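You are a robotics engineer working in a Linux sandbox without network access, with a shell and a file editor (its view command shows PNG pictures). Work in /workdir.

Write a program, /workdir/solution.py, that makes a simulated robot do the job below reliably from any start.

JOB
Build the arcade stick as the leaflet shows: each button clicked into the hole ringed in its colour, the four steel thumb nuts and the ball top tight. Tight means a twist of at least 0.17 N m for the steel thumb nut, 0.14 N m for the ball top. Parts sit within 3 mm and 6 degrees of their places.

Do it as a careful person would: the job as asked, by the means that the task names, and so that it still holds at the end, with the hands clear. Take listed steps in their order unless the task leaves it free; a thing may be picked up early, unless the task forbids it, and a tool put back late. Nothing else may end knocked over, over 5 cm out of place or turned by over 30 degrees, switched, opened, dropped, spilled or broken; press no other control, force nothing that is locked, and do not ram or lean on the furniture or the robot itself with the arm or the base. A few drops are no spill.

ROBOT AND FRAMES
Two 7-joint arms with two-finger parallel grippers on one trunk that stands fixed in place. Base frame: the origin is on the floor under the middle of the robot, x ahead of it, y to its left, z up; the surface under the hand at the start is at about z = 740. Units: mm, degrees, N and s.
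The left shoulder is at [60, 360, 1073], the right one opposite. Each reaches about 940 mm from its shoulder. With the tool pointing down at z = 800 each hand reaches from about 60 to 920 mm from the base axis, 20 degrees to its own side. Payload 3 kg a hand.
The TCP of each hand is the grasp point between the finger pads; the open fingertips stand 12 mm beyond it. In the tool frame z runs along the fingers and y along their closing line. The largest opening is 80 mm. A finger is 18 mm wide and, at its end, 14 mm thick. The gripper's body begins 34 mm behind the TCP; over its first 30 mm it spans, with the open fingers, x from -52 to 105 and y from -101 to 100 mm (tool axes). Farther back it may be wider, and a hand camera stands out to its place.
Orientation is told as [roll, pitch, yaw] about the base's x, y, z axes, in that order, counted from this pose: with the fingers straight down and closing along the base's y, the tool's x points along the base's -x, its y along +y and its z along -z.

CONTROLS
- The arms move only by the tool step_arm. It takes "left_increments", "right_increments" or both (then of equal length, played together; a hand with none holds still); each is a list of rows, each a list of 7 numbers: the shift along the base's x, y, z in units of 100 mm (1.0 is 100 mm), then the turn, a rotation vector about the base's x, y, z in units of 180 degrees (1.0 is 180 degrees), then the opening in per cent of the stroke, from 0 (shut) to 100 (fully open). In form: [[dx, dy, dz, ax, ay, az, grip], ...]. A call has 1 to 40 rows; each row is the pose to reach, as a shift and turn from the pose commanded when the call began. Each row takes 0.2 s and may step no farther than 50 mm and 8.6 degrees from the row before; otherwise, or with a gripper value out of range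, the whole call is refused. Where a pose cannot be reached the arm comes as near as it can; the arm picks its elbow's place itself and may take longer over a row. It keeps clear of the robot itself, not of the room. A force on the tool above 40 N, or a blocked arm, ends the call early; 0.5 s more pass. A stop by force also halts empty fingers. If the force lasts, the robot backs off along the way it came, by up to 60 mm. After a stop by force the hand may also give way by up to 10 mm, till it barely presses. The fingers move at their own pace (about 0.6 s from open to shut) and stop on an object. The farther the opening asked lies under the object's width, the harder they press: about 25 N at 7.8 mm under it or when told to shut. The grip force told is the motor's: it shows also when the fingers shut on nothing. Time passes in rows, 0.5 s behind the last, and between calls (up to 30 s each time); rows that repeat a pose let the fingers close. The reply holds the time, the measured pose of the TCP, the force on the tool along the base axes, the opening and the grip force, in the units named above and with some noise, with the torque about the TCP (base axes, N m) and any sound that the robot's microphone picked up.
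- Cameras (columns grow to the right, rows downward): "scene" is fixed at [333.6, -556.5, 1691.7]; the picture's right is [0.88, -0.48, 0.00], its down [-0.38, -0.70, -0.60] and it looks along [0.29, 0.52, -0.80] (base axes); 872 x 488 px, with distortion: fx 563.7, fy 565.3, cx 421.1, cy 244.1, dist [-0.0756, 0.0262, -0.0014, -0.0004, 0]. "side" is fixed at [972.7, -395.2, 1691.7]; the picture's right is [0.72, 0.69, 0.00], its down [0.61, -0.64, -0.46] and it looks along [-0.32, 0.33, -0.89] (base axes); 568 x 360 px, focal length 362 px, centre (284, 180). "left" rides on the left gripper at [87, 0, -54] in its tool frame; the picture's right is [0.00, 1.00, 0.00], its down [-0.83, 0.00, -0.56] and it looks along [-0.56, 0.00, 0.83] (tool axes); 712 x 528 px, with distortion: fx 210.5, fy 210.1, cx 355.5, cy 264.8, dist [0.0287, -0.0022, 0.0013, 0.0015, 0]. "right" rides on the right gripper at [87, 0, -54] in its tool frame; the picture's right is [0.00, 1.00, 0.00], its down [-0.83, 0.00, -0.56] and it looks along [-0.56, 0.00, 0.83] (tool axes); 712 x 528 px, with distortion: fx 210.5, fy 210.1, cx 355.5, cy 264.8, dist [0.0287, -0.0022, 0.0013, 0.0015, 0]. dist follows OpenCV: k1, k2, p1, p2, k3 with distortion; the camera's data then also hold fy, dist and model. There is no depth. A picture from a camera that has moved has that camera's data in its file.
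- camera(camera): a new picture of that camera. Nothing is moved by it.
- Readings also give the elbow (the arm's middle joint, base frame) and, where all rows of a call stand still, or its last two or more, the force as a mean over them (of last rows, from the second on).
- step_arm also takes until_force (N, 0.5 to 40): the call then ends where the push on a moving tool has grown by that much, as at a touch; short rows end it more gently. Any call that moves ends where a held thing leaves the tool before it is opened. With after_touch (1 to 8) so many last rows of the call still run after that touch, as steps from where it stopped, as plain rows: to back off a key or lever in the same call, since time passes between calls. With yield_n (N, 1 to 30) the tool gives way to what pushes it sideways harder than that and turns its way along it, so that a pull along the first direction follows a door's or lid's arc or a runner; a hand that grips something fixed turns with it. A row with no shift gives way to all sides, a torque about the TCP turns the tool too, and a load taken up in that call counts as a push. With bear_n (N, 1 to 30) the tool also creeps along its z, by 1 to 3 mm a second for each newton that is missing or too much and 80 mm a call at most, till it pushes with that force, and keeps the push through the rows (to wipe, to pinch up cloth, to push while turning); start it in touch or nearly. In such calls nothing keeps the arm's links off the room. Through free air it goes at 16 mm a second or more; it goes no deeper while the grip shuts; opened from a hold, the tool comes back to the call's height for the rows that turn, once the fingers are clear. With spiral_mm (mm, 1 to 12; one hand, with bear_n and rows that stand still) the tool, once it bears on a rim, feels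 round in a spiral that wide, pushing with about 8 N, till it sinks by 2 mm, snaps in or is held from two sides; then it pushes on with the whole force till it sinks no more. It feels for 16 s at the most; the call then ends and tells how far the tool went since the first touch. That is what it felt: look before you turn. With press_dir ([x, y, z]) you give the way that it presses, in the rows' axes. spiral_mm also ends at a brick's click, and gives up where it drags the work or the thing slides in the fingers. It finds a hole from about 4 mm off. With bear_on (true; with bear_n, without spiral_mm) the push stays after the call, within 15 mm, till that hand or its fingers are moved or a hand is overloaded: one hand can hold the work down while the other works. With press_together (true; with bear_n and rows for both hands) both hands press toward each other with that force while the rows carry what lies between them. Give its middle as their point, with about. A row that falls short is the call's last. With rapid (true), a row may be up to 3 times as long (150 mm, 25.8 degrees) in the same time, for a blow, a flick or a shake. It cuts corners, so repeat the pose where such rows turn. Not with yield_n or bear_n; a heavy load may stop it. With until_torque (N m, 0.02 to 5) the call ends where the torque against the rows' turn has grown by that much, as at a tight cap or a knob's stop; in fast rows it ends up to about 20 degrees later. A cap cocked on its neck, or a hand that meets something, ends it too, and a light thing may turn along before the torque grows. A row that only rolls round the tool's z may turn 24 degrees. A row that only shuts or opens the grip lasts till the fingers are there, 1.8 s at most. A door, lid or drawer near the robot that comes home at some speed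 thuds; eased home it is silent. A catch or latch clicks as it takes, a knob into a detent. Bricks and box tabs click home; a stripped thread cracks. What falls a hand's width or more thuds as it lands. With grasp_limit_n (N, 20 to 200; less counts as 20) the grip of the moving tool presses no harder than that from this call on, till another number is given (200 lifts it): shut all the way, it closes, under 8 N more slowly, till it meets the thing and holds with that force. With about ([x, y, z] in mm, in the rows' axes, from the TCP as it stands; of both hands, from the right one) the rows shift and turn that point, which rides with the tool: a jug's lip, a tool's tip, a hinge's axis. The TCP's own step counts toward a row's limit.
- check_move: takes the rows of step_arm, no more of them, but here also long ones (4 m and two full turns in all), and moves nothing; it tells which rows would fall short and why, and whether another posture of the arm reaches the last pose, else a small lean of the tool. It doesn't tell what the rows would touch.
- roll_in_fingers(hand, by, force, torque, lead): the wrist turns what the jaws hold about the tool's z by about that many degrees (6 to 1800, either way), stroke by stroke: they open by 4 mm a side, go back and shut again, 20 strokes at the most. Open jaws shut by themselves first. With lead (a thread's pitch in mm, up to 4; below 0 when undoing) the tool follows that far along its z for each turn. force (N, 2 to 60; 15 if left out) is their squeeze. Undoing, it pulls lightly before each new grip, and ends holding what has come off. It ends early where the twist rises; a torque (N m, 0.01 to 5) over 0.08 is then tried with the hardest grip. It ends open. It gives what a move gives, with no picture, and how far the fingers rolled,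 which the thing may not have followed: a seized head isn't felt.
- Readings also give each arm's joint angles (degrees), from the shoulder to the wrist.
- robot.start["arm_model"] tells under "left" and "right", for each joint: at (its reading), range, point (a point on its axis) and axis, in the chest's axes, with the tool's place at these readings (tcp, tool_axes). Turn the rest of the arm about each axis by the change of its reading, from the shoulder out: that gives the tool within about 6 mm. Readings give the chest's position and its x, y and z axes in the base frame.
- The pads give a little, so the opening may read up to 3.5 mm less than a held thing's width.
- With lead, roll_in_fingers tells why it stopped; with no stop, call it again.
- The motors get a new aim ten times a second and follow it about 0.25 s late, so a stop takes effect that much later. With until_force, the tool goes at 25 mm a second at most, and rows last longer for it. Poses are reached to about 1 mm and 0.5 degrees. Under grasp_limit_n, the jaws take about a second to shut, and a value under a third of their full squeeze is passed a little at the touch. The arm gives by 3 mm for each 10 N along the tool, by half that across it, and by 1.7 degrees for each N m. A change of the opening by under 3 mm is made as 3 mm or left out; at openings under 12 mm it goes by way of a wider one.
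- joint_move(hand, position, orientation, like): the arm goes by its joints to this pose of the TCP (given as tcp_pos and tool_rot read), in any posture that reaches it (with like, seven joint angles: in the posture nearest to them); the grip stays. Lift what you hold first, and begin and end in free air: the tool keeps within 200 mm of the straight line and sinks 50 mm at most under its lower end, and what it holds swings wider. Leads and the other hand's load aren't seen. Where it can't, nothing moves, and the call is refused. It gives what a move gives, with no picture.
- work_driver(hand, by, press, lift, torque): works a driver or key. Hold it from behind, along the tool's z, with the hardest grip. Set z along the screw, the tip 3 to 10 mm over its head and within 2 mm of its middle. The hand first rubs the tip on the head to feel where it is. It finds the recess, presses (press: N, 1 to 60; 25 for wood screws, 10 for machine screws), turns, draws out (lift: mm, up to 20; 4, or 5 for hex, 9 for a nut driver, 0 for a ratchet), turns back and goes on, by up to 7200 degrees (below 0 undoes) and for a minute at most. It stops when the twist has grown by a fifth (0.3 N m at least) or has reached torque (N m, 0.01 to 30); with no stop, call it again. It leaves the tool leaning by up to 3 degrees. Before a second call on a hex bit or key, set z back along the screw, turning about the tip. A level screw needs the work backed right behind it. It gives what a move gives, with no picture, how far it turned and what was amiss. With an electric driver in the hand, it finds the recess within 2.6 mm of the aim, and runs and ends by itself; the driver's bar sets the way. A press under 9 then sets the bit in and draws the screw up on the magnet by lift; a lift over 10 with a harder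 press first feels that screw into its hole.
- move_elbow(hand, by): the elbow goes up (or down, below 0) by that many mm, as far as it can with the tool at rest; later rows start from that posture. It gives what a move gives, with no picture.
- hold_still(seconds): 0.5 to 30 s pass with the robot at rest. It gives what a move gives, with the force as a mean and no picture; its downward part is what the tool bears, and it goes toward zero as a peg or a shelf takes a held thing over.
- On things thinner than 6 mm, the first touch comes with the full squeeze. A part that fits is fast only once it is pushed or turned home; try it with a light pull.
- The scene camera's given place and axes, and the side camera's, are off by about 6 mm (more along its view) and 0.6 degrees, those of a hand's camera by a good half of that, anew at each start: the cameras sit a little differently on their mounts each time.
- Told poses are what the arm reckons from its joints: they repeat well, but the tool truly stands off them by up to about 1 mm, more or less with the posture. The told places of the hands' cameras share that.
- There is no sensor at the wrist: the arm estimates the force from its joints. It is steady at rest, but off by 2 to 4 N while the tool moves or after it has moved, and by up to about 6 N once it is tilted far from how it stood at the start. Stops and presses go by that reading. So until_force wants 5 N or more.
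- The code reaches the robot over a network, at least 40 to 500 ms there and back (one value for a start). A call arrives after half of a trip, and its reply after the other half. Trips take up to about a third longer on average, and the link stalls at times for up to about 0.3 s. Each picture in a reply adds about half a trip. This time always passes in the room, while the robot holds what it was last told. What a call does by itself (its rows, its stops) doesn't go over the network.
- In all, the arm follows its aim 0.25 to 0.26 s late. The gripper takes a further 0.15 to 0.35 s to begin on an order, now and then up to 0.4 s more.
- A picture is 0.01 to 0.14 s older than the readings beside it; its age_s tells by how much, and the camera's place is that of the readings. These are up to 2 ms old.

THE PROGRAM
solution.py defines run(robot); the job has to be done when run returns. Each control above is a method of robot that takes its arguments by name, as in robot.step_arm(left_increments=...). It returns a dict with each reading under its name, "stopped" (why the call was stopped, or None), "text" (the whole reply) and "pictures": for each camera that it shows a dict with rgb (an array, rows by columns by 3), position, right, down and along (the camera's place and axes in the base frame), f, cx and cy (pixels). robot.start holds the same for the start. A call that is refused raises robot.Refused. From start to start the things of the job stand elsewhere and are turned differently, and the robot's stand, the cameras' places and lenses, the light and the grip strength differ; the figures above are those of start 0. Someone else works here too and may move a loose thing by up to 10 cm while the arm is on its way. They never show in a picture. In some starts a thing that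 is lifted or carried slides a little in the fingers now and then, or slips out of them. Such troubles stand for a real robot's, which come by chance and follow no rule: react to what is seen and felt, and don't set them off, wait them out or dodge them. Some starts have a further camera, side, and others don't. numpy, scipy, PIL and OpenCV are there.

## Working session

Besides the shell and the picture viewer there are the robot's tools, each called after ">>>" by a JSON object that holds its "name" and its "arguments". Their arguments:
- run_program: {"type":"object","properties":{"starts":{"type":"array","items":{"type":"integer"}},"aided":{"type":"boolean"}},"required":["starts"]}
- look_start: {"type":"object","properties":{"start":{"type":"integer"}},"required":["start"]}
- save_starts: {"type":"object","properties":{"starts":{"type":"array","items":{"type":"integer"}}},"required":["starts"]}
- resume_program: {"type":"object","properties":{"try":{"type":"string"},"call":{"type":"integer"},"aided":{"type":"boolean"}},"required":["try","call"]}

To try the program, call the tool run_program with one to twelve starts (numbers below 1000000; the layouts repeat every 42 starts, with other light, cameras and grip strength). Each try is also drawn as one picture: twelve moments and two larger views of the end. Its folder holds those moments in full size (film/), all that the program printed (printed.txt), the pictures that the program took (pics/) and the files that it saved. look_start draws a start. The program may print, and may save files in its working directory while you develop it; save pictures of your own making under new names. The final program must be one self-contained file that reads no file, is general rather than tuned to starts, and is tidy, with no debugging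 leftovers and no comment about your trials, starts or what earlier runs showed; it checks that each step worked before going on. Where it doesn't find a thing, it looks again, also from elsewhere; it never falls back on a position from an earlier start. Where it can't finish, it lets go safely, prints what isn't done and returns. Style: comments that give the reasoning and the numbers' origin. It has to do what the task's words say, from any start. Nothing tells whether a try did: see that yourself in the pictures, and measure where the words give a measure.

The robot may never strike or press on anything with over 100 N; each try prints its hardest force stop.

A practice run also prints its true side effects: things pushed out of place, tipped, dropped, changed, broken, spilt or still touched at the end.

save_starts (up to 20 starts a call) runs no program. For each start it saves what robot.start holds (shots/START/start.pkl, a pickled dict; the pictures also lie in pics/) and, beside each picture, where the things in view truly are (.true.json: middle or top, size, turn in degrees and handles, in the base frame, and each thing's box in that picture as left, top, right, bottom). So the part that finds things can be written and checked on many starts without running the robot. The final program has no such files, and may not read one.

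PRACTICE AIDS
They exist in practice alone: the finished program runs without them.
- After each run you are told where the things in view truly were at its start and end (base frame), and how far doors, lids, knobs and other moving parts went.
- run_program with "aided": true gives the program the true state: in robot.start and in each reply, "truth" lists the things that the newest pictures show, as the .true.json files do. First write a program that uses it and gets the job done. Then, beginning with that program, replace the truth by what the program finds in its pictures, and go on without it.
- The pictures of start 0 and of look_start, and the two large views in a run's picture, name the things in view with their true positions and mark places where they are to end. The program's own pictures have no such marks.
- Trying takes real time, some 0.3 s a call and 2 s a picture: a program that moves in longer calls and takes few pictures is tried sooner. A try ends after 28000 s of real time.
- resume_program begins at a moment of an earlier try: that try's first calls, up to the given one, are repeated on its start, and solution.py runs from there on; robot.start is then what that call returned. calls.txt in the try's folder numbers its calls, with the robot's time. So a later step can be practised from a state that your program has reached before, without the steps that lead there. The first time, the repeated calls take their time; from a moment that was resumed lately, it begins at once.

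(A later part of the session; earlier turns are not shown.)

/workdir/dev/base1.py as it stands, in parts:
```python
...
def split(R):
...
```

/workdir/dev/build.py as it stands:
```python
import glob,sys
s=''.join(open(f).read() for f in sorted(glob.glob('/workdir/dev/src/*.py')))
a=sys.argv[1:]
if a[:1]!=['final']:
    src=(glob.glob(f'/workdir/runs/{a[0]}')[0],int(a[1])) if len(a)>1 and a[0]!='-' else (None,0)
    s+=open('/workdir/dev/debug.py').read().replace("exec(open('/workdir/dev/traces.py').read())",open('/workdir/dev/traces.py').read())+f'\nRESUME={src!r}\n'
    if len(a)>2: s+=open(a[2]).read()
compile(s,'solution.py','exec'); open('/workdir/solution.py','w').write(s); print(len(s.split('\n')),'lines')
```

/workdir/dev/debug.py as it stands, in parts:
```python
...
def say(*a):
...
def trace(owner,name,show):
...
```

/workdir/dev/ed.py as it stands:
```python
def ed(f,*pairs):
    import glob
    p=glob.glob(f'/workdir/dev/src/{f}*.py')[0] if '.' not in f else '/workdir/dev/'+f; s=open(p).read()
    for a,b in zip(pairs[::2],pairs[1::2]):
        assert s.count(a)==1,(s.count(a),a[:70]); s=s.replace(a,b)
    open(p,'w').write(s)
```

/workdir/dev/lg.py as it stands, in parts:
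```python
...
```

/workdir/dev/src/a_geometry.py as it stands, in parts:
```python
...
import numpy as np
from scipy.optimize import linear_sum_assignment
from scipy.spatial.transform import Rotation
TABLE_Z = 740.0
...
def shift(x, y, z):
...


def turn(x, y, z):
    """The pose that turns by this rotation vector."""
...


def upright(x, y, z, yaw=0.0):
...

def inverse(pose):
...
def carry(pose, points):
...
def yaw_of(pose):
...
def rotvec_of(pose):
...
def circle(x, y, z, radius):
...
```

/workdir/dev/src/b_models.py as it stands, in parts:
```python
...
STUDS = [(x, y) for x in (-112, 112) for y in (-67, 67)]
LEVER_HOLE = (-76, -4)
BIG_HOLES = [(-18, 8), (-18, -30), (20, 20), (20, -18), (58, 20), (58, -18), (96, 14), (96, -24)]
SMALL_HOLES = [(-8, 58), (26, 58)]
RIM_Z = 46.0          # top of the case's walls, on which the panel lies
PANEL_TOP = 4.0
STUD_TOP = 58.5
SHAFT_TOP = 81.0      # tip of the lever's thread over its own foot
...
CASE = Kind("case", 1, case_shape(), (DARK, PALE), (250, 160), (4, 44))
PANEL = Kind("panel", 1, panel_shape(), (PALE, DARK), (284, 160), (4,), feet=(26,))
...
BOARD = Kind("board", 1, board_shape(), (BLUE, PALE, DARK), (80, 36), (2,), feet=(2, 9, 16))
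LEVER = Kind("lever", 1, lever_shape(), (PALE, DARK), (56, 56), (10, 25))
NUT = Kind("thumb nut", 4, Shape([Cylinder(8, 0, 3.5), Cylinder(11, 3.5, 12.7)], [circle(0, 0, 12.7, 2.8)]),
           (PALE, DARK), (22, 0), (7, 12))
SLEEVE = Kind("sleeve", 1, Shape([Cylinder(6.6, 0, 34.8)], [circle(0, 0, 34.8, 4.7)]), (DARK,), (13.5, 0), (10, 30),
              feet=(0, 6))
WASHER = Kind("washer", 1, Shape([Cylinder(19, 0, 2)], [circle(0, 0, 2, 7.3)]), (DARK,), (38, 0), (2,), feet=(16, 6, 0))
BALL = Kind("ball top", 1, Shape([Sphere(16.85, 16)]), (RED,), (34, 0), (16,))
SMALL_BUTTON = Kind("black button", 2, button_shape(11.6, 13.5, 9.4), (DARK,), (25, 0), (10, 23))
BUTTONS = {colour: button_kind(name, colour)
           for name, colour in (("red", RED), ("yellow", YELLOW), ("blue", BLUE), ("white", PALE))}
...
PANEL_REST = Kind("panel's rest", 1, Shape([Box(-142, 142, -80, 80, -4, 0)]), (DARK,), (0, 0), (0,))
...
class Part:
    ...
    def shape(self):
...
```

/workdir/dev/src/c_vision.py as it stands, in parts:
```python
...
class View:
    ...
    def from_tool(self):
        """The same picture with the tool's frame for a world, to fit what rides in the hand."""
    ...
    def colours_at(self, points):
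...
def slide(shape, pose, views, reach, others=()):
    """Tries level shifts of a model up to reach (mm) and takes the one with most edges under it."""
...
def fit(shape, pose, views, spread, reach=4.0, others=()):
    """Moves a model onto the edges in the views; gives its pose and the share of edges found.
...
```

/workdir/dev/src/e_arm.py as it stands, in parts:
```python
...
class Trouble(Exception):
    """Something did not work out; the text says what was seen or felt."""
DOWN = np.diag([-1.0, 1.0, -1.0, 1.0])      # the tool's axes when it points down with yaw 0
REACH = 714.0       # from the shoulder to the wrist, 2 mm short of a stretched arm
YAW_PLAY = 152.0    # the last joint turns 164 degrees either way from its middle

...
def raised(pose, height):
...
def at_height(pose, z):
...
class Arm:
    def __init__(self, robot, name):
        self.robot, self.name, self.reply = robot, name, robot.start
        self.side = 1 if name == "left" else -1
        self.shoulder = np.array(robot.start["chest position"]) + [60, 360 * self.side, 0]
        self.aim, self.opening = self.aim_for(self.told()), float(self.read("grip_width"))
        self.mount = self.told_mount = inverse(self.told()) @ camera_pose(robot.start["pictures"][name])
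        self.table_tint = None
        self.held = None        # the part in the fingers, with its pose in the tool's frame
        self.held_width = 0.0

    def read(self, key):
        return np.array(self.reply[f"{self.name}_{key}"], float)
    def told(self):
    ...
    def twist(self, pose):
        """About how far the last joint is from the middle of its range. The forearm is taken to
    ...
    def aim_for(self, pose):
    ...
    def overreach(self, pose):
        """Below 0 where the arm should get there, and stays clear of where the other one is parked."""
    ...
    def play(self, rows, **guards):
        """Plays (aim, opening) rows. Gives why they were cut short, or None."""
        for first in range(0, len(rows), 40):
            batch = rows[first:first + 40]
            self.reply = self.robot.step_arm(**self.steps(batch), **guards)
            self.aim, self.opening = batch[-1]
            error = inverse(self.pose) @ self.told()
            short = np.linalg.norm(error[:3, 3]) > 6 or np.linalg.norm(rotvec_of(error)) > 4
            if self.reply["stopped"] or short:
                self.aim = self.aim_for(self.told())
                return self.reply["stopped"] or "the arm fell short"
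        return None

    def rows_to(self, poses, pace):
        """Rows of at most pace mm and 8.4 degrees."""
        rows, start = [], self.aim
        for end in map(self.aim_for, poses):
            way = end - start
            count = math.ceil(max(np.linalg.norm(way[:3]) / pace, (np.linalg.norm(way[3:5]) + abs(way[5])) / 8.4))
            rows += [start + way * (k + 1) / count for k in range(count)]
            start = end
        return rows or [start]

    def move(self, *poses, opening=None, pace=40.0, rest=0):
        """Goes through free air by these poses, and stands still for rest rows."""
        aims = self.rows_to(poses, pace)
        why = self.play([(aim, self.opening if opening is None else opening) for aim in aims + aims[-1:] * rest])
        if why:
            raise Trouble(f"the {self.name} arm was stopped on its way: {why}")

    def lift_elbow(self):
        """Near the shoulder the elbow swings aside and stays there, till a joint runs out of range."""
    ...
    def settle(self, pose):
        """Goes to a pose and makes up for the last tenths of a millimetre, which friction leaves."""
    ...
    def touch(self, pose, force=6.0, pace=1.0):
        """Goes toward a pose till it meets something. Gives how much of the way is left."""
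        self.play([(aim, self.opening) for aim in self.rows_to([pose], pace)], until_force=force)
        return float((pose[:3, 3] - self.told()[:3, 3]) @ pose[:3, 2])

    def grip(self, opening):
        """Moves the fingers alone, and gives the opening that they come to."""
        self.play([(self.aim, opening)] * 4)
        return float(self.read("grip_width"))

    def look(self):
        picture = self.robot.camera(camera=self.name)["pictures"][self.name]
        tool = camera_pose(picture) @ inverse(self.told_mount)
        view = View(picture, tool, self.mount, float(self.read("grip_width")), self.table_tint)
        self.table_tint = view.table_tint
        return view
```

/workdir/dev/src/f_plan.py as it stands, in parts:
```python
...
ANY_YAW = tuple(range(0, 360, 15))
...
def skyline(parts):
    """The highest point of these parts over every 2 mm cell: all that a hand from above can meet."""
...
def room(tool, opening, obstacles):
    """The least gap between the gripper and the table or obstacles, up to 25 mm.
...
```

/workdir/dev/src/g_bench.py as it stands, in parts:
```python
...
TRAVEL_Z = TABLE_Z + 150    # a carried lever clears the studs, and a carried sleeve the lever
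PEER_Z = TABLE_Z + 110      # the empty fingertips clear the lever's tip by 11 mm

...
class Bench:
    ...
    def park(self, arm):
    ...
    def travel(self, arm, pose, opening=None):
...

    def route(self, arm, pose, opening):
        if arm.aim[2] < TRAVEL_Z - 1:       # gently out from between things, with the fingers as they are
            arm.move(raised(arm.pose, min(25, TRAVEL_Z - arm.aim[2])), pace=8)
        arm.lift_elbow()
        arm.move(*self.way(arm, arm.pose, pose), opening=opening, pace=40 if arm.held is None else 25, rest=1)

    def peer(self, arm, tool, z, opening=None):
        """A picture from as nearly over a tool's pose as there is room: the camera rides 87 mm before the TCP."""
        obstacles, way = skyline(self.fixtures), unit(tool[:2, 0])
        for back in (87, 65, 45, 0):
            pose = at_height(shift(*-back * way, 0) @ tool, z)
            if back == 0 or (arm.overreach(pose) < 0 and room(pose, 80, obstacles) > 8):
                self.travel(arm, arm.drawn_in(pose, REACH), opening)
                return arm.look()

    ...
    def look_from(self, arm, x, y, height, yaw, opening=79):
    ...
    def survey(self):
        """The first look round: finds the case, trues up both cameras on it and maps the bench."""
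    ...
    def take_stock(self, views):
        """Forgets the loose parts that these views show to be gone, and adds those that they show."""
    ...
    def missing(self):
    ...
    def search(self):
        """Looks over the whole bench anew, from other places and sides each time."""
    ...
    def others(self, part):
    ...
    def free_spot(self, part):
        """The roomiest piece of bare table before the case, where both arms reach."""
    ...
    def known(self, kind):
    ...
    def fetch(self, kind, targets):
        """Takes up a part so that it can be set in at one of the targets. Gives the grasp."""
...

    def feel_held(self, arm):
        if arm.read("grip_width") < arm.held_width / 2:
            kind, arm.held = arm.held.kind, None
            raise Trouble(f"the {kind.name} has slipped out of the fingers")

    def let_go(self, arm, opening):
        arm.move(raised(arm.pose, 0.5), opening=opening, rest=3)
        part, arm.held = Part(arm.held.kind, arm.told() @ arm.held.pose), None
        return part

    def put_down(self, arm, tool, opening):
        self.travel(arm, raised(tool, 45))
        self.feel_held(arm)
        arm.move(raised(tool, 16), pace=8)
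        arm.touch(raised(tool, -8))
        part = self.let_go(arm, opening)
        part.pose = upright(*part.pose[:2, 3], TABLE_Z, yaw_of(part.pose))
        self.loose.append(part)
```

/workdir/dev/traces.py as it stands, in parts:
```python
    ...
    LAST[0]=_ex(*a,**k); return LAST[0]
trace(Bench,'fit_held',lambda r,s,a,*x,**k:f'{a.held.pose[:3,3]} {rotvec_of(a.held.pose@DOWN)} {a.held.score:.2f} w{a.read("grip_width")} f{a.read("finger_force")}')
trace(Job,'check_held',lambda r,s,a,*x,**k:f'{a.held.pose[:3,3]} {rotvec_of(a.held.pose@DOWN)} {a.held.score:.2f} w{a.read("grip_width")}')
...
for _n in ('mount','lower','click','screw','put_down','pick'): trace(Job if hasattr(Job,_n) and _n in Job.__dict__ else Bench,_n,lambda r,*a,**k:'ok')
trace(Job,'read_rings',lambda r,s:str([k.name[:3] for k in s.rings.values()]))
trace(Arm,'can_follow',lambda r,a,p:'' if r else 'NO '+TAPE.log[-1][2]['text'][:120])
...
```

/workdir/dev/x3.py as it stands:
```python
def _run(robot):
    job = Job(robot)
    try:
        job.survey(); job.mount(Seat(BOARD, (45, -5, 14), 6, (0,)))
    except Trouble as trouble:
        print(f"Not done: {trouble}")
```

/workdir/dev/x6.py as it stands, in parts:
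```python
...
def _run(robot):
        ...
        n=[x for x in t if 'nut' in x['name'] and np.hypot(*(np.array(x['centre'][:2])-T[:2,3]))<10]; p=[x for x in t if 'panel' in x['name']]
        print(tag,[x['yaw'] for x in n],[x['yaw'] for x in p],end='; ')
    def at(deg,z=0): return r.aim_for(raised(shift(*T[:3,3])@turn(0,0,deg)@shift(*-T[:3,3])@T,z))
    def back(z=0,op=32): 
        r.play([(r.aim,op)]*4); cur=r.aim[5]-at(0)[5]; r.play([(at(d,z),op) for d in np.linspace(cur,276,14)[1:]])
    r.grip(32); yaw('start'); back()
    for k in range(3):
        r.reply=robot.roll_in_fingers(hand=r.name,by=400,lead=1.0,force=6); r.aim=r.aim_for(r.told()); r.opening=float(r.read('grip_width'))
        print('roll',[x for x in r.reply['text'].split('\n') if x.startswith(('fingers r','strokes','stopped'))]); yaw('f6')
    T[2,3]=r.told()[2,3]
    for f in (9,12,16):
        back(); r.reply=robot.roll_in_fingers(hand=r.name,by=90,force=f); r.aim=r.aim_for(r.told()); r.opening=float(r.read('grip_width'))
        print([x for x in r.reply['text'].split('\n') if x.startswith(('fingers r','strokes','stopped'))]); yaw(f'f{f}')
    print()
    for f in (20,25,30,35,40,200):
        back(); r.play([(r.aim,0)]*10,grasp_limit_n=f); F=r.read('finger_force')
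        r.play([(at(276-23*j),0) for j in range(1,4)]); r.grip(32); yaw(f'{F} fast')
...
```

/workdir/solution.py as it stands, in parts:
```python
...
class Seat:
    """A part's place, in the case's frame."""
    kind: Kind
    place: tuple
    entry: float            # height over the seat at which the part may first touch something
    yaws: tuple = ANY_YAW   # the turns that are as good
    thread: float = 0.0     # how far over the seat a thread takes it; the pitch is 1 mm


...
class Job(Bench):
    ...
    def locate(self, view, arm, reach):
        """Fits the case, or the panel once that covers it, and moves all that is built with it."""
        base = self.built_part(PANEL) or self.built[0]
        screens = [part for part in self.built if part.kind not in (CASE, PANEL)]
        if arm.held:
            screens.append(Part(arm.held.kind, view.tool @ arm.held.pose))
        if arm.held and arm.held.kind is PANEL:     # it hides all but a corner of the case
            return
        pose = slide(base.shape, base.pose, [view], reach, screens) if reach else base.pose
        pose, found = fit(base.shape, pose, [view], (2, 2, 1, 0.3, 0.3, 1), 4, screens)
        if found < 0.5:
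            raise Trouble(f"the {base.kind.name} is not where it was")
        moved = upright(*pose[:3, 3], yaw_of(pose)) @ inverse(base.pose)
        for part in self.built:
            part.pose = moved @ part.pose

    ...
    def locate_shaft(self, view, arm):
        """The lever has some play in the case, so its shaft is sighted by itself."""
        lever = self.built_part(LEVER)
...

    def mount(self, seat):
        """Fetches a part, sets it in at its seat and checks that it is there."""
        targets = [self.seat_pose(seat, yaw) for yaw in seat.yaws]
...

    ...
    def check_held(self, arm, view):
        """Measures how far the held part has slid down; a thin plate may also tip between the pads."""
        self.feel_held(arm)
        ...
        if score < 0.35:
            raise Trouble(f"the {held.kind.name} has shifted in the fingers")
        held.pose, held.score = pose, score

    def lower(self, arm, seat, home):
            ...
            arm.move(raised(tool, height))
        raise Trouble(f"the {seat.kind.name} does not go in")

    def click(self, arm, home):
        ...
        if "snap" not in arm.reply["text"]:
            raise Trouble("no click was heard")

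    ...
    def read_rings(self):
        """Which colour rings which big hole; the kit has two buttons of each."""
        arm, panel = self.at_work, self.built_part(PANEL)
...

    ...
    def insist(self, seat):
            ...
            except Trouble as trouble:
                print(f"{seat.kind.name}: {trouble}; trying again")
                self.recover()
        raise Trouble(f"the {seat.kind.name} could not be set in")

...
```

```bash
cd /workdir/dev; cp -r src /tmp/src_040; python3 - <<'E'
from ed import ed
ed('e','''        """Plays (aim, opening) rows. Gives why they were cut short, or None."""
''','''        """Plays (aim, opening) rows. Gives why they were cut short, or None."""
''','''            error = inverse(self.pose) @ self.told()
            short = np.linalg.norm(error[:3, 3]) > 6 or np.linalg.norm(rotvec_of(error)) > 4
            if self.reply["stopped"] or short:
                self.aim = self.aim_for(self.told())
                return self.reply["stopped"] or "the arm fell short"
        return None
''','''            why = self.reply["stopped"] or ("out of reach" if "out of reach" in self.reply["text"] else "")
            if why:
                self.aim = self.aim_for(self.told())
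            if self.held and (LOST in why or self.read("grip_width") < self.held_width / 2):
                self.lost, self.held = Part(self.held.kind, self.told() @ self.held.pose), None
                raise Trouble(f"the {self.lost.kind.name} has slipped out of the fingers")
            if why:
                return why
        return None
''',
'''        self.held_width = 0.0
''','''        self.held_width = 0.0
        self.lost = None        # a part that has slipped out, at the pose where that was noticed
''',
'''YAW_PLAY = 152.0 ''','''LOST = "the held thing left the tool"
YAW_PLAY = 152.0 ''',
'''        if why:
            raise Trouble(f"the {self.name} arm was stopped on its way: {why}")
''','''        if why and LOST in why and len(poses) == 1:     # told late, of a part that was let go on purpose
            self.move(*poses, opening=opening, pace=pace, rest=rest)
        elif why:
            raise Trouble(f"the {self.name} arm was stopped on its way: {why}")
''',
'''        """Goes toward a pose till it meets something. Gives how much of the way is left."""
        self.play([(aim, self.opening) for aim in self.rows_to([pose], pace)], until_force=force)
        return float((pose[:3, 3] - self.told()[:3, 3]) @ pose[:3, 2])
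''','''        """Goes toward a pose till it meets something. Gives how much of the way is left.

        The joints' friction alone sometimes stops it, so a stop counts only when it comes again.
        """
        before = math.inf
        while True:
            why = self.play([(aim, self.opening) for aim in self.rows_to([pose], pace)], until_force=force)
            left = float((pose[:3, 3] - self.told()[:3, 3]) @ pose[:3, 2])
            if not why or left < 1 or left > before - 0.7:
                return left
            before = left
''')
ed('g','''    def route(self, arm, pose, opening):
        if arm.aim[2] < TRAVEL_Z - 1:       # gently out from between things, with the fingers as they are
            arm.move(raised(arm.pose, min(25, TRAVEL_Z - arm.aim[2])), pace=8)
        arm.lift_elbow()
        arm.move(*self.way(arm, arm.pose, pose), opening=opening, pace=40 if arm.held is None else 25, rest=1)
''','''    def free_height(self, arm, tool, obstacles):
        """How high the TCP has to be to travel here. A load is kept low, so that it can't fall far."""
        if arm.held is None:
            return TRAVEL_Z
        load = carry(tool @ arm.held.pose, arm.held.shape.cloud)
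        low, high = load.min(0), load.max(0)
        under = np.all((obstacles > low - 15)[:, :2] & (obstacles < high + 15)[:, :2], axis=1)
        z = tool[2, 3] - low[2] + obstacles[under, 2].max(initial=TABLE_Z + SMALL_PARTS) + 10
        while z < TRAVEL_Z and room(at_height(tool, z), arm.held_width + 2, obstacles) < 8:
            z += 8
        return min(z, TRAVEL_Z)

    def route(self, arm, pose, opening):
        obstacles = skyline(self.others(None)) if arm.held else None
        climb = min(25, self.free_height(arm, arm.pose, obstacles) - arm.aim[2])
        if climb > 1:       # gently out from between things, with the fingers as they are
            arm.move(raised(arm.pose, climb), pace=8)
        arm.lift_elbow()
        way = self.way(arm, arm.pose, pose)
        if arm.held:
            tools = [at_height(arm.pose, TRAVEL_Z)]
            tools += map(tool_pose, arm.rows_to(way[:-1], 24, arm.aim_for(tools[0])))
            heights = maximum_filter1d([self.free_height(arm, tool, obstacles) for tool in tools], 3)
            way = [*map(at_height, tools, heights), pose]
        arm.move(*way, opening=opening, pace=25 if arm.held else 40, rest=1)
''',
'''            if back == 0 or (arm.overreach(pose) < 0 and room(pose, 80, obstacles) > 8):
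''','''            if arm.held:
                pose = at_height(pose, max(z, self.free_height(arm, pose, skyline(self.others(None)))))
            if back == 0 or (arm.overreach(pose) < 0 and room(pose, 80, obstacles) > 8):
''',
'''PEER_Z = ''','''SMALL_PARTS = 35            # none of them stands higher, wherever it has been moved
PEER_Z = ''',
'''    def feel_held(self, arm):
        if arm.read("grip_width") < arm.held_width / 2:
            kind, arm.held = arm.held.kind, None
            raise Trouble(f"the {kind.name} has slipped out of the fingers")

''','',
'''        arm.move(raised(arm.pose, 0.5), opening=opening, rest=3)
        part, arm.held = Part(arm.held.kind, arm.told() @ arm.held.pose), None
        return part
''','''        part, arm.held = Part(arm.held.kind, arm.told() @ arm.held.pose), None
        arm.move(at_height(arm.pose, arm.told()[2, 3] + 0.5), opening=opening, rest=3)
        return part
''',
'''        self.feel_held(arm)
        arm.move(raised(tool, 16), pace=8)''','''        arm.move(raised(tool, 16), pace=8)''')
ed('e','''    def rows_to(self, poses, pace):
        """Rows of at most pace mm and 8.4 degrees."""
        rows, start = [], self.aim
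''','''    def rows_to(self, poses, pace, start=None):
        """Rows of at most pace mm and 8.4 degrees."""
        rows, start = [], self.aim if start is None else start
''')
ed('a','from scipy.optimize','from scipy.ndimage import maximum_filter1d\nfrom scipy.optimize')
E
cat > src/h_job.py <<'E'


# ---------------------------------------------------------------- the job

PANEL_Z = RIM_Z + PANEL_TOP
LEVER_Z = 6.0
TIP_Z = LEVER_Z + SHAFT_TOP
HOVER = 20.0        # from this high a held part doesn't hide its place from the camera
STROKE = 13 * 23    # degrees, in rows of 23: what the wrist can turn with some range to spare

# Where to try next when a part lands on an edge: the middle, then two rings round it.
FEELING = [(0.0, 0.0)] + [(radius * math.cos(angle), radius * math.sin(angle)) for radius, count in ((0.8, 6), (1.6, 10))
                          for angle in np.arange(count) * 2 * math.pi / count]


@dataclasses.dataclass(eq=False)
class Seat:
    """A part's place, in the case's frame."""
    kind: Kind
    place: tuple
    entry: float            # height over the seat at which the part may first touch something
    halt: float = 0.0       # height at which lowering ends: on a thread or on catches, or to let the part fall
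    yaws: tuple = ANY_YAW   # the turns that are as good
    twist: float = 0.0      # what it is screwed down with; the threads' pitch is 1 mm


class Job(Bench):
    def __init__(self, robot):
        super().__init__(robot)
        self.rings = {}

    def locate(self, view, arm):
        """Fits the case, or the panel once that covers it, and moves all that is built with it."""
        base = next((part for part in self.built if part.kind is PANEL), self.built[0])
        screens = [part for part in self.built if part.kind not in (CASE, PANEL)]
        if arm.held:
            screens.append(Part(arm.held.kind, view.tool @ arm.held.pose))
        pose = slide(base.shape, base.pose, [view], 6, screens)
        pose, found = fit(base.shape, pose, [view], (2, 2, 1, 0, 0, 1), 4, screens)
        if found < 0.5:
            raise Trouble(f"the {base.kind.name} is not where it was")
        moved = upright(*pose[:3, 3], yaw_of(pose)) @ inverse(base.pose)
        for part in self.built:
            part.pose = moved @ part.pose

    def seat_pose(self, seat, yaw):
        pose = self.built[0].pose @ upright(*seat.place, yaw)
        if seat.place[:2] == LEVER_HOLE and seat.kind is not LEVER:
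            pose[:2, 3] = self.known(LEVER).pose[:2, 3]
        return pose

    def locate_shaft(self, view, arm):
        """The lever has some play in the case, so its shaft is sighted by itself."""
        lever = self.known(LEVER)
        screens = [part for part in self.built if part.kind not in (CASE, LEVER)]
        screens.append(Part(arm.held.kind, view.tool @ arm.held.pose))
        lever.pose, _ = fit(lever.shape, lever.pose, [view], (1.5, 1.5, 0, 0, 0, 0), 3, screens)

    def mount(self, seat):
        """Fetches a part, sets it in at its seat and checks that it is there."""
        fall = seat.halt if seat.kind is WASHER else 0
        grasp = self.fetch(seat.kind, [raised(self.seat_pose(seat, yaw), fall) for yaw in seat.yaws])
        arm, yaw = grasp.arm, yaw_of(inverse(self.built[0].pose) @ grasp.target)
        if seat.kind is PANEL:
            self.fixtures.append(Part(PANEL_REST, grasp.part.pose))
        if seat.twist:      # begin with the wrist wound back as far as it goes
            yaw += YAW_PLAY - 2 - arm.twist(grasp.target @ grasp.hold)

        def home():
            return self.seat_pose(seat, yaw) @ inverse(arm.held.pose)

        on_shaft = seat.kind in (SLEEVE, WASHER, BALL)
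        if seat.kind is not PANEL:      # the panel hides the case, which was located just before
            view = self.peer(arm, home(), PEER_Z - 15)
            self.check_held(arm, view)
            self.locate(view, arm)
            if on_shaft:
                self.locate_shaft(view, arm)
        self.travel(arm, raised(home(), seat.entry + HOVER))
        view = arm.look()
        self.check_held(arm, view)
        if on_shaft:
            self.locate_shaft(view, arm)
        self.lower(arm, seat, home())
        if seat.twist:
            self.screw(arm, seat)
        else:
            if seat.kind.name.endswith("button"):
                self.click(arm, home())
            self.let_go(arm, grasp.opening)
        self.built.append(Part(seat.kind, self.seat_pose(seat, yaw)))
        self.check_seated(arm)

    def check_held(self, arm, view):
        """Measures how far the held part has slid down; a thin plate may also tip between the pads."""
        held, flat = arm.held, arm.held.kind in (PANEL, BOARD, WASHER)
        spread, reach = ((0.3, 0.2, 2, 2, 2, 0.5), 6) if flat else ((0.05, 0.05, 1, 0, 0, 0), 2.5)
        tries = [fit(held.shape, shift(*-slid * view.tool[2, :3]) @ held.pose, [view.from_tool()], spread, reach)
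                 for slid in np.arange(0, 9, 1.5)]
        pose, score = max(tries, key=lambda pair: pair[1] - 0.03 * np.linalg.norm((pair[0] - held.pose)[:3, 3]))
        if score < 0.35:
            raise Trouble(f"the {held.kind.name} has shifted in the fingers")
        held.pose, held.score = pose, score

    def lower(self, arm, seat, home):
        """Lets the held part down to where it halts, and feels round where it lands on an edge."""
        def land(x, y, start, end):
            tool = home @ shift(x, y, 0)
            arm.move(at_height(arm.pose, home[2, 3] + start), pace=8)
            arm.settle(raised(tool, start))
            return end + arm.touch(raised(tool, end), pace=1 if start - end < 18 else 2)

        height, enough = seat.entry + 2, seat.halt + min(5, (seat.entry - seat.halt) / 2)
        if seat.twist:      # a thread's lead-in is only 2.4 deep, so its tip is felt first, 5 off the hole
            height = land(0, 5, height + 3, height - 7)
            enough = height - 1.3
        for x, y in FEELING:
            height = land(x, y, height + 2, seat.halt - (0 if seat.kind is WASHER else 4))
            if height < enough:
                return
        arm.move(raised(arm.pose, 10), pace=4)
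        raise Trouble(f"the {seat.kind.name} does not go in")

    def click(self, arm, home):
        rows = arm.rows_to([at_height(arm.pose, home[2, 3] - 10)], 1.5)
        arm.play([(aim, 0) for aim in rows], until_force=18)
        if "snap" not in arm.reply["text"]:
            raise Trouble("no click was heard")

    def screw(self, arm, seat):
        """Turns the part about its own axis, stroke by stroke, till the fingers slip on it."""
        start, back, wide = arm.told() @ arm.held.pose, inverse(arm.held.pose), arm.held_width + 10
        arm.held = None

        def aim(angle, stroke):
            return arm.aim_for(raised(start @ turn(0, 0, -angle), -min((stroke * STROKE + angle) / 360, seat.halt)) @ back)

        def wind_back(stroke):
            arm.play([(arm.aim, wide)] * 3 + [(aim(angle, stroke - angle / STROKE), wide) for angle in range(STROKE - 23, -1, -23)])
            if abs(arm.grip(0) - arm.held_width) > 2.5:
                raise Trouble(f"the {seat.kind.name} has come off its thread")

        strokes = math.ceil((seat.halt + 0.5) * 360 / STROKE)
        for stroke in range(strokes):
            if stroke:
                wind_back(stroke)
            arm.play([(aim(angle, stroke), 0) for angle in range(23, STROKE + 1, 23)])
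        if arm.read("finger_force") < 33 and seat.kind is NUT:
            for _ in range(3):
                wind_back(strokes)
                arm.play([(aim(angle, strokes), 50 if angle % 92 == 23 else 0) for angle in range(23, STROKE + 1, 23)])
        wind_back(strokes)
        arm.roll(60, seat.twist)
        say('twist', [x for x in arm.reply['text'].split('\n') if x.startswith(('fingers r', 'strokes', 'stopped'))])

    def check_seated(self, arm):
        part = self.built[-1]
        view = self.peer(arm, arm.pose, PEER_Z + 10)
        self.locate(view, arm)

    def read_rings(self):
        """Which colour rings which big hole; the kit has two buttons of each."""
        arm, panel = self.at_work, self.known(PANEL)
        view = self.look_from(arm, *carry(panel.pose, [40, 0, 0])[:2] + [60, 0], 130, 0)
        self.locate(view, arm)
        seen = [view.colours_at(carry(panel.pose, circle(x, y, PANEL_TOP, 16.5)[0])) for x, y in BIG_HOLES]
        colours = 2 * list(BUTTONS)
        _, picks = linear_sum_assignment([[-np.mean(ring == colour) for colour in colours] for ring in seen])
        self.rings = {hole: BUTTONS[colours[pick]] for hole, pick in zip(BIG_HOLES, picks)}

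    def recover(self):
        arm = self.at_work
        if arm.held:
            spot = self.free_spot(arm.held)
            rest = upright(*spot, TABLE_Z, yaw_of(arm.pose @ arm.held.pose))
            self.put_down(arm, rest @ inverse(arm.held.pose), arm.held_width + 10)
        else:
            arm.grip(min(80, max(arm.opening, float(arm.read("grip_width")) + 8)))
        if arm.lost:
            x, y = arm.lost.pose[:2, 3]
            views = [self.peer(arm, upright(x, y, 0, yaw * arm.side) @ DOWN, PEER_Z + 20, 79) for yaw in (0, -90)]
            self.take_stock(views)
            arm.lost = None
        if self.missing():
            self.search()

    def insist(self, seat):
        for _ in range(3):
            try:
                return self.mount(seat)
            except Trouble as trouble:
                print(f"{seat.kind.name}: {trouble}; trying again")
                self.recover()
        raise Trouble(f"the {seat.kind.name} could not be set in")

    def build(self):
        self.survey()
        self.insist(Seat(BOARD, (45, -5, 14), 6, yaws=(0,)))
        self.insist(Seat(LEVER, (*LEVER_HOLE, LEVER_Z), 10, yaws=(0, 90, 180, 270)))
        self.insist(Seat(PANEL, (0, 0, RIM_Z), STUD_TOP - RIM_Z, yaws=(0,)))
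        self.read_rings()
        for stud in STUDS:
            self.insist(Seat(NUT, (*stud, PANEL_Z), STUD_TOP - PANEL_Z, 6.1, twist=0.19))
        for hole in BIG_HOLES + SMALL_HOLES:
            self.insist(Seat(self.rings.get(hole, SMALL_BUTTON), (*hole, PANEL_Z - 22.6), 22, 2))
        self.insist(Seat(SLEEVE, (*LEVER_HOLE, 43.6), TIP_Z - 43.6))
        self.insist(Seat(WASHER, (*LEVER_HOLE, PANEL_Z), TIP_Z - PANEL_Z, 4))
        self.insist(Seat(BALL, (*LEVER_HOLE, TIP_Z - 8), 8, 5.6, twist=0.18))


def run(robot):
    job = Job(robot)
    try:
        job.build()
    except Trouble as trouble:
        print(f"Not done: {trouble}")
    job.park(job.at_work)
E
python3 - <<'E'
import sys; sys.path.insert(0,'/workdir/dev')
from ed import ed
ed('e','''    def look(self):''','''    def roll(self, angle, twist):
        """Has the robot tighten what is between the fingers, by its own feel for the twist."""
        self.reply = self.robot.roll_in_fingers(hand=self.name, by=angle, torque=twist, lead=1.0, force=25)
        self.aim, self.opening = self.aim_for(self.told()), float(self.read("grip_width"))

    def look(self):''')
ed('traces.py',"trace(Job,'read_rings'","trace(Job,'recover',lambda r,s:'done')\ntrace(Job,'read_rings'")
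E
cd /workdir/dev; python3 build.py; cat > tr.sh <<'E'
#!/bin/bash
# tr.sh run [from-pattern] : condensed trace
awk -v p="${2:-.}" '$0~p{f=1} f' /workdir/runs/$1/trace.txt | grep -v -E "pick ok|lower ok|click ok|screw ok|put_down ok" | cut -c1-${W:-150}
E
chmod +x tr.sh
```

```text
1758 lines
```

>>> {"name": "run_program", "arguments": {"starts": [5,2,6,8]}}

```text
start 5: the program ran to its end; ended at 431 s after 216 calls; force stops 0; side effects: as nut is still touched; picture: runs/043_start5/film.png
truly, at the start (base frame, mm): lever unit middle [748.0, 185.0, 780.0], turned -96.0 degrees; encoder board middle [796.0, 19.0, 761.0], turned -92.0 degrees; shaft sleeve middle [828.0, -156.0, 757.0], turned 8.0 degrees; dust washer middle [793.0, -92.0, 757.0], turned -92.0 degrees; control panel middle [683.0, 315.0, 768.0], turned 1.0 degrees; steel thumb nut middle [633.0, -365.0, 746.0], turned -121.0 degrees; steel thumb nut middle [438.0, -285.0, 746.0], turned -48.0 degrees; steel thumb nut middle [632.0, -190.0, 746.0], turned 92.0 degrees; steel thumb nut middle [632.0, -300.0, 746.0], turned -158.0 degrees; red arcade button middle [819.0, -434.0, 755.0], turned -109.0 degrees; yellow arcade button middle [422.0, -116.0, 755.0], turned -108.0 degrees; blue arcade button middle [608.0, -251.0, 755.0], turned 87.0 degrees; white arcade button middle [719.0, -293.0, 755.0], turned -152.0 degrees; blue arcade button middle [730.0, -206.0, 755.0], turned 61.0 degrees; white arcade button middle [506.0, -47.0, 755.0], turned -39.0 degrees; red arcade button middle [936.0, -346.0, 755.0], turned -20.0 degrees
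truly, at the end (base frame, mm): lever unit middle [641.0, 77.0, 786.0], turned -90.0 degrees; encoder board middle [640.0, -45.0, 760.0], turned -90.0 degrees; shaft sleeve middle [828.0, -156.0, 757.0], turned 8.0 degrees; dust washer middle [793.0, -92.0, 757.0], turned -92.0 degrees; control panel middle [645.0, 1.0, 788.0], turned -90.0 degrees; steel thumb nut middle [578.0, 113.0, 796.0], turned 25.0 degrees; steel thumb nut middle [477.0, -317.0, 746.0], turned -52.0 degrees; steel thumb nut middle [632.0, -190.0, 746.0], turned 92.0 degrees; steel thumb nut middle [632.0, -300.0, 746.0], turned -154.0 degrees; red arcade button middle [819.0, -434.0, 755.0], turned -109.0 degrees; yellow arcade button middle [422.0, -116.0, 755.0], turned -108.0 degrees; blue arcade button middle [608.0, -251.0, 755.0], turned 87.0 degrees; white arcade button middle [719.0, -293.0, 755.0], turned -152.0 degrees; blue arcade button middle [730.0, -206.0, 755.0], turned 61.0 degrees; white arcade button middle [506.0, -47.0, 755.0], turned -39.0 degrees; red arcade button middle [936.0, -346.0, 755.0], turned -20.0 degrees
thumb nut: the thumb nut has slipped out of the fingers; trying again
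           ~~~~~~~~~~~~^^
Refused: row 4 steps farther than a row can; nothing moved

calls 216 real 233 cpu 32

start 2: the program ran to its end; ended at 1493 s after 788 calls; force stops 1, the hardest at 40 N; side effects: none; picture: runs/043_start2/film.png
truly, at the start (base frame, mm): lever unit middle [764.0, 248.0, 780.0], turned -69.0 degrees; encoder board middle [737.0, 100.0, 761.0], turned -94.0 degrees; shaft sleeve middle [764.0, -177.0, 757.0], turned 147.0 degrees; dust washer middle [729.0, -10.0, 757.0], turned -94.0 degrees; control panel middle [610.0, 404.0, 768.0], turned -2.0 degrees; steel thumb nut middle [348.0, -172.0, 746.0], turned -85.0 degrees; steel thumb nut middle [632.0, -110.0, 746.0], turned 4.0 degrees; steel thumb nut middle [649.0, -343.0, 746.0], turned -6.0 degrees; steel thumb nut middle [439.0, -314.0, 746.0], turned 177.0 degrees; red arcade button middle [401.0, -143.0, 755.0], turned -108.0 degrees; yellow arcade button middle [557.0, -124.0, 755.0], turned 64.0 degrees; blue arcade button middle [437.0, -223.0, 755.0], turned -78.0 degrees; white arcade button middle [776.0, -233.0, 755.0], turned 3.0 degrees; blue arcade button middle [390.0, 133.0, 755.0], turned -144.0 degrees; white arcade button middle [473.0, 10.0, 755.0], turned 163.0 degrees; red arcade button middle [684.0, -122.0, 755.0], turned -121.0 degrees
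truly, at the end (base frame, mm): lever unit middle [592.0, 178.0, 786.0], turned -89.0 degrees; encoder board middle [594.0, 57.0, 760.0], turned -89.0 degrees; shaft sleeve middle [764.0, -177.0, 757.0], turned 147.0 degrees; dust washer middle [729.0, -10.0, 757.0], turned -94.0 degrees; control panel middle [599.0, 102.0, 788.0], turned -89.0 degrees; steel thumb nut middle [529.0, 213.0, 796.0], turned 115.0 degrees; steel thumb nut middle [663.0, 216.0, 796.0], turned -40.0 degrees; steel thumb nut middle [533.0, -11.0, 796.0], turned 134.0 degrees; steel thumb nut middle [369.0, -59.0, 746.0], turned -89.0 degrees; red arcade button middle [401.0, -143.0, 755.0], turned -108.0 degrees; yellow arcade button middle [557.0, -124.0, 755.0], turned 64.0 degrees; blue arcade button middle [437.0, -223.0, 755.0], turned -78.0 degrees; white arcade button middle [776.0, -233.0, 755.0], turned 3.0 degrees; blue arcade button middle [390.0, 133.0, 755.0], turned -144.0 degrees; white arcade button middle [473.0, 10.0, 755.0], turned 163.0 degrees; red arcade button middle [684.0, -122.0, 755.0], turned -121.0 degrees
thumb nut: the thumb nut does not go in; trying again
thumb nut: the right arm was stopped on its way: stopped in row 2 (right hand): the force on the tool passed its limit at 40 N (the readings are from after the stop); the commanded pose is now the measured one; trying again
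thumb nut: the thumb nut does not go in; trying again
thumb nut: the thumb nut does not go in; trying again
Not done: the thumb nut could not be set in
calls 789 real 893 cpu 40

start 6: the program ran to its end; ended at 397 s after 215 calls; force stops 0; side effects: as nut is still touched; picture: runs/043_start6/film.png
truly, at the start (base frame, mm): lever unit middle [740.0, 126.0, 780.0], turned 37.0 degrees; encoder board middle [747.0, 10.0, 761.0], turned -90.0 degrees; shaft sleeve middle [449.0, 52.0, 757.0], turned -31.0 degrees; dust washer middle [747.0, -101.0, 757.0], turned -90.0 degrees; control panel middle [628.0, 299.0, 768.0], turned 4.0 degrees; steel thumb nut middle [687.0, -336.0, 746.0], turned 8.0 degrees; steel thumb nut middle [595.0, -251.0, 746.0], turned -174.0 degrees; steel thumb nut middle [670.0, -397.0, 746.0], turned -1.0 degrees; steel thumb nut middle [775.0, -160.0, 746.0], turned 22.0 degrees; red arcade button middle [618.0, -182.0, 755.0], turned 34.0 degrees; yellow arcade button middle [707.0, -184.0, 755.0], turned 171.0 degrees; blue arcade button middle [550.0, -430.0, 755.0], turned -152.0 degrees; white arcade button middle [725.0, -257.0, 755.0], turned -94.0 degrees; blue arcade button middle [378.0, -165.0, 755.0], turned 91.0 degrees; white arcade button middle [541.0, -195.0, 755.0], turned 106.0 degrees; red arcade button middle [427.0, -98.0, 755.0], turned 79.0 degrees
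truly, at the end (base frame, mm): lever unit middle [592.0, 76.0, 786.0], turned -1.0 degrees; encoder board middle [590.0, -45.0, 760.0], turned -90.0 degrees; shaft sleeve middle [449.0, 52.0, 757.0], turned -31.0 degrees; dust washer middle [747.0, -101.0, 757.0], turned -90.0 degrees; control panel middle [596.0, -1.0, 788.0], turned -90.0 degrees; steel thumb nut middle [687.0, -336.0, 746.0], turned 8.0 degrees; steel thumb nut middle [529.0, 112.0, 796.0], turned -14.0 degrees; steel thumb nut middle [670.0, -397.0, 746.0], turned -1.0 degrees; steel thumb nut middle [775.0, -160.0, 746.0], turned 22.0 degrees; red arcade button middle [618.0, -182.0, 755.0], turned 34.0 degrees; yellow arcade button middle [707.0, -184.0, 755.0], turned 171.0 degrees; blue arcade button middle [550.0, -430.0, 755.0], turned -152.0 degrees; white arcade button middle [725.0, -257.0, 755.0], turned -94.0 degrees; blue arcade button middle [378.0, -165.0, 755.0], turned 91.0 degrees; white arcade button middle [541.0, -195.0, 755.0], turned 106.0 degrees; red arcade button middle [427.0, -98.0, 755.0], turned 79.0 degrees
           ~~~~~~~~~~~~^^
Refused: row 4 steps farther than a row can; nothing moved

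calls 215 real 225 cpu 34

start 8: the program ran to its end; ended at 2183 s after 1392 calls; force stops 0; side effects: none; picture: runs/043_start8/film.png
truly, at the start (base frame, mm): lever unit middle [758.0, 139.0, 780.0], turned -8.0 degrees; encoder board middle [733.0, 18.0, 761.0], turned -88.0 degrees; shaft sleeve middle [764.0, 83.0, 757.0], turned 86.0 degrees; dust washer middle [737.0, -93.0, 757.0], turned -88.0 degrees; control panel middle [705.0, 283.0, 768.0], turned 2.0 degrees; steel thumb nut middle [376.0, -361.0, 746.0], turned 95.0 degrees; steel thumb nut middle [464.0, -248.0, 746.0], turned 151.0 degrees; steel thumb nut middle [580.0, -167.0, 746.0], turned 109.0 degrees; steel thumb nut middle [634.0, -250.0, 746.0], turned 4.0 degrees; red arcade button middle [619.0, -439.0, 755.0], turned -21.0 degrees; yellow arcade button middle [702.0, -179.0, 755.0], turned -137.0 degrees; blue arcade button middle [783.0, -370.0, 755.0], turned -42.0 degrees; white arcade button middle [485.0, -330.0, 755.0], turned -93.0 degrees; blue arcade button middle [466.0, -194.0, 755.0], turned 14.0 degrees; white arcade button middle [567.0, -227.0, 755.0], turned 40.0 degrees; red arcade button middle [663.0, -378.0, 755.0], turned 172.0 degrees
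truly, at the end (base frame, mm): lever unit middle [594.0, 68.0, 786.0], turned -90.0 degrees; encoder board middle [592.0, -53.0, 760.0], turned -90.0 degrees; shaft sleeve middle [594.0, 68.0, 801.0], turned -4.0 degrees; dust washer middle [593.0, 69.0, 791.0], turned -148.0 degrees; control panel middle [598.0, -8.0, 788.0], turned -90.0 degrees; steel thumb nut middle [665.0, 103.0, 796.0], turned 163.0 degrees; steel thumb nut middle [531.0, 104.0, 796.0], turned -68.0 degrees; steel thumb nut middle [664.0, -121.0, 796.0], turned -163.0 degrees; steel thumb nut middle [530.0, -120.0, 796.0], turned 86.0 degrees; red arcade button middle [580.0, -66.0, 784.0], turned -7.0 degrees; yellow arcade button middle [573.0, -104.0, 784.0], turned -77.0 degrees; blue arcade button middle [568.0, 10.0, 784.0], turned -72.0 degrees; white arcade button middle [611.0, -104.0, 784.0], turned -33.0 degrees; blue arcade button middle [618.0, -66.0, 784.0], turned 44.0 degrees; white arcade button middle [580.0, -28.0, 784.0], turned 130.0 degrees; red arcade button middle [606.0, 10.0, 784.0], turned -173.0 degrees
thumb nut: the thumb nut does not go in; trying again
thumb nut: the thumb nut does not go in; trying again
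yellow button: no click was heard; trying again
ball top: the ball top does not go in; trying again
ball top: the ball top does not go in; trying again
ball top: the ball top does not go in; trying again
Not done: the ball top could not be set in
calls 1393 real 1477 cpu 43
```

```bash
cd /workdir/dev; ./tr.sh 043_start6 "nut mounting" | grep -v "^ " | head -20; python3 lg.py 043_start6 211-214 | cut -c1-250; ./tr.sh 043_start2 "nut mounting" | grep -E "touch|TROU|twist|best|locate" | head -48
```

```text
163 275s best_grasp thumb nut mounting=True right cost 1.2 w21.3 at (596.1,-251.1,753.5) y60.0 t0.0 to (528.1,111.8,802.6) y30.0 t0.0
165 279s follow (596.2,-250.9,740.1) y-0.0 t0.0 0.82 True
167 282s follow (596.1,-250.9,740.0) y-0.0 t0.0 0.62 True
170 288s touch left -0.1 (595.8,-251.3,753.1) y60.1 t0.2 F[1.5 0.4 1.5]  
172 289s fit_held [-0.72  0.1  13.01] [ 0.03  0.12 60.06] 0.67 w21.4 f21.7
175 296s check_held [-0.72  0.1  13.09] [ 0.03  0.12 60.06] 0.73 w21.4
175 296s locate (595.6,-0.5,740.2) y-90.1 t0.0
176 298s lift_elbow [  27.   28.   15.  120.  -13.   34. -189.]
178 300s check_held [-0.72  0.09 13.3 ] [ 0.03  0.12 60.06] 0.71 w21.4
182 307s touch left 3.8 (533.2,109.5,810.8) y-120.0 t0.3 F[0.2 0.4 1.9] stop 
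186 311s touch left 3.7 (528.7,112.1,809.3) y-119.5 t0.2 F[-0.4  1.4  0.9] stop 
214 396s STOP step_arm stopped in row 8 (right hand): the held thing left the tool; the commanded pose is now the measured one
214 396s Traceback (most recent call last):
Refused: row 4 steps farther than a row can; nothing moved

211 388s r 13x[-0.8, -0.1, -0.0, -0.2, -0.3, 61.0, 50.0]  | [528.2, 112.2, 803.3] [0.3, -0.4, -58.5] [1.3, -0.1, 0.3] [0.19, -0.07, 0.22] 50.4 [81, 52, -41, 97, 43, 48, 79] 
212 393s r 16x[0.8, 0.1, 0.0, 0.2, 0.3, -61.0, 31.4]  | [529.0, 112.5, 803.7] [0.3, 0.0, -119.1] [-1.1, 0.5, 0.7] [0.0, -0.24, 0.07] 31.3 [33, 42, 14, 99, -15, 40, -187] 
213 394s r 4x[0.0, 0.0, 0.0, -0.0, 0.0, -0.0, 0.0]  | [528.7, 112.5, 803.5] [0.2, -0.1, -119.4] [-2.4, 0.2, 1.4] [0.0, -0.1, -0.01] 21.1 [33, 42, 14, 99, -14, 40, -186] 
214 396s r 13x[-0.8, -0.1, -0.0, -0.2, -0.3, 61.0, 50.0]  | [529.3, 110.5, 803.8] [0.2, -0.9, 85.1] [1.9, -0.2, 0.9] [0.22, 0.13, 0.09] 21.4 [59, 42, -15, 100, 17, 40, -51] hand): the held thing left the tool; the comma
170 319s best_grasp thumb nut mounting=True left cost 1.3 w21.3 at (349.1,-171.5,753.4) y-150.0 t0.0 to (529.0,212.5,802.8) y-90.0 t0.0
178 336s touch left 0.3 (347.9,-171.8,753.5) y-150.0 t0.5 F[ 1.6 -1.8  1.4]  
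183 348s locate (595.6,100.5,739.7) y-90.0 t0.0
191 362s touch left 4.6 (524.1,213.8,810.8) y87.4 t0.9 F[2.1 0.5 1.3] stop 
196 369s touch left 4.5 (528.5,214.1,809.2) y87.4 t0.5 F[ 1.4 -1.1 -0.3] stop 
221 462s STOP roll_in_fingers the twist at the wrist rose to the torque asked for
221 462s twist ['fingers rolled: 22.0', 'strokes: 2', 'stopped: the twist at the wrist rose to the torque asked for']
224 465s locate (595.4,100.8,739.9) y-89.9 t0.0
225 465s best_grasp thumb nut mounting=True left cost 1.9 w21.3 at (632.7,-109.5,753.2) y-60.0 t0.0 to (662.3,212.9,803.1) y-14.9 t0.0
233 483s touch left 0.3 (632.0,-110.9,753.0) y-60.2 t0.1 F[ 0.5 -0.2  2.7]  
238 493s locate (595.3,100.8,739.1) y-89.9 t0.0
244 503s touch left 4.4 (657.0,212.5,810.2) y91.1 t0.1 F[ 0.2 -1.2  1.3] stop 
249 510s touch left 4.9 (662.3,212.5,809.3) y91.1 t0.1 F[ 2.4 -0.2  0. ] stop 
254 518s touch left 5.0 (662.2,211.9,809.4) y91.3 t0.4 F[ 1.  -1.1  0.6] stop 
259 526s touch left 4.8 (662.0,212.2,809.2) y90.9 t0.0 F[ 1.6 -2.3  0.1] stop 
264 533s touch left 4.8 (661.6,213.1,809.2) y91.5 t0.0 F[ 2.5 -2.9  0.7] stop 
269 540s touch left 4.9 (662.3,213.3,809.3) y90.9 t0.0 F[ 3.3 -2.  -0.3] stop 
274 548s touch left 4.9 (662.4,213.2,809.3) y91.2 t0.1 F[-0.6 -2.  -0.3] stop 
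279 554s touch left 4.8 (662.4,212.9,809.2) y91.2 t0.2 F[-5.8 -0.2  2. ] stop 
284 560s touch left 4.6 (662.2,212.4,809.0) y91.4 t0.3 F[-0.6 -1.5 -0.4] stop 
288 566s touch left 4.8 (661.5,211.3,809.2) y91.0 t0.0 F[ 1.9 -1.9  0.7] stop 
293 573s touch left 5.0 (660.0,212.7,809.4) y91.0 t0.0 F[ 2.  -1.6 -0.8] stop 
298 580s touch left 5.1 (661.2,213.2,809.5) y91.0 t0.2 F[ 1.7 -1.3 -0.2] stop 
303 588s touch left 5.1 (661.2,214.4,809.5) y91.5 t0.1 F[ 0.3 -0.8  0.7] stop 
308 594s touch left 4.9 (662.3,213.6,809.3) y91.0 t0.4 F[-0.7 -1.8 -0.1] stop 
313 601s touch left 4.7 (663.2,213.9,809.1) y91.0 t0.2 F[ 1.3 -1.   0.6] stop 
318 608s touch left 4.8 (663.2,213.7,809.2) y91.1 t0.3 F[0.8 2.3 1.2] stop 
323 615s touch left 4.6 (663.3,213.6,809.0) y91.3 t0.4 F[ 1.5 -0.6  1.3] stop 
328 623s touch left 4.6 (663.3,213.7,809.0) y91.0 t0.1 F[ 1.9 -0.8  0.1] stop 
329 624s lower TROUBLE the thumb nut does not go in
329 624s mount TROUBLE the thumb nut does not go in
335 644s touch left 7.9 (365.2,-60.7,753.2) y91.3 t0.1 F[ 0.9 -2.6  0.6] stop 
357 646s best_grasp thumb nut mounting=True none
360 670s best_grasp thumb nut mounting=False right cost 1.2 w21.2 at (650.5,-342.1,754.4) y51.9 t0.8 to (445.7,-59.5,754.5) y51.9 t0.8
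366 682s touch left 0.1 (650.0,-341.6,754.9) y51.9 t0.8 F[0.4 1.4 0.3]  
373 698s touch left 8.3 (445.8,-59.9,754.8) y51.9 t1.0 F[1.3 0.9 1.9] stop 
377 707s best_grasp thumb nut mounting=True left cost 1.4 w21.3 at (365.1,-60.4,753.2) y-103.5 t0.0 to (662.0,213.0,802.3) y-14.9 t0.0
383 722s touch left -0.6 (365.3,-61.6,752.6) y-103.7 t0.3 F[ 0.8 -0.1  1.5]  
389 735s locate (596.0,101.9,739.8) y-90.2 t0.0
397 749s touch left 4.8 (659.0,213.3,811.2) y90.9 t0.4 F[ 1.6 -0.1  1.1] stop 
402 756s touch left 4.6 (663.1,213.6,809.6) y90.4 t0.4 F[0.3 0.  0.7] stop 
427 853s twist ['fingers rolled: 60.0', 'strokes: 3']
431 859s locate (596.7,102.1,739.8) y-90.2 t0.0
432 859s best_grasp thumb nut mounting=True left cost 1.4 w21.3 at (445.3,-60.6,753.2) y-105.0 t0.0 to (529.3,-9.7,803.0) y-75.2 t0.0
441 878s touch left 0.2 (445.2,-62.1,753.7) y-104.7 t0.1 F[ 1.4 -1.7  1.9]  
447 889s locate (596.3,101.6,740.0) y-90.2 t0.0
455 903s touch left 4.3 (523.6,-8.0,811.2) y66.9 t0.2 F[ 1.6 -2.   1.5] stop 
460 910s touch left 4.3 (528.1,-10.0,809.8) y67.2 t0.4 F[ 1.9 -2.   0.6] stop 
```

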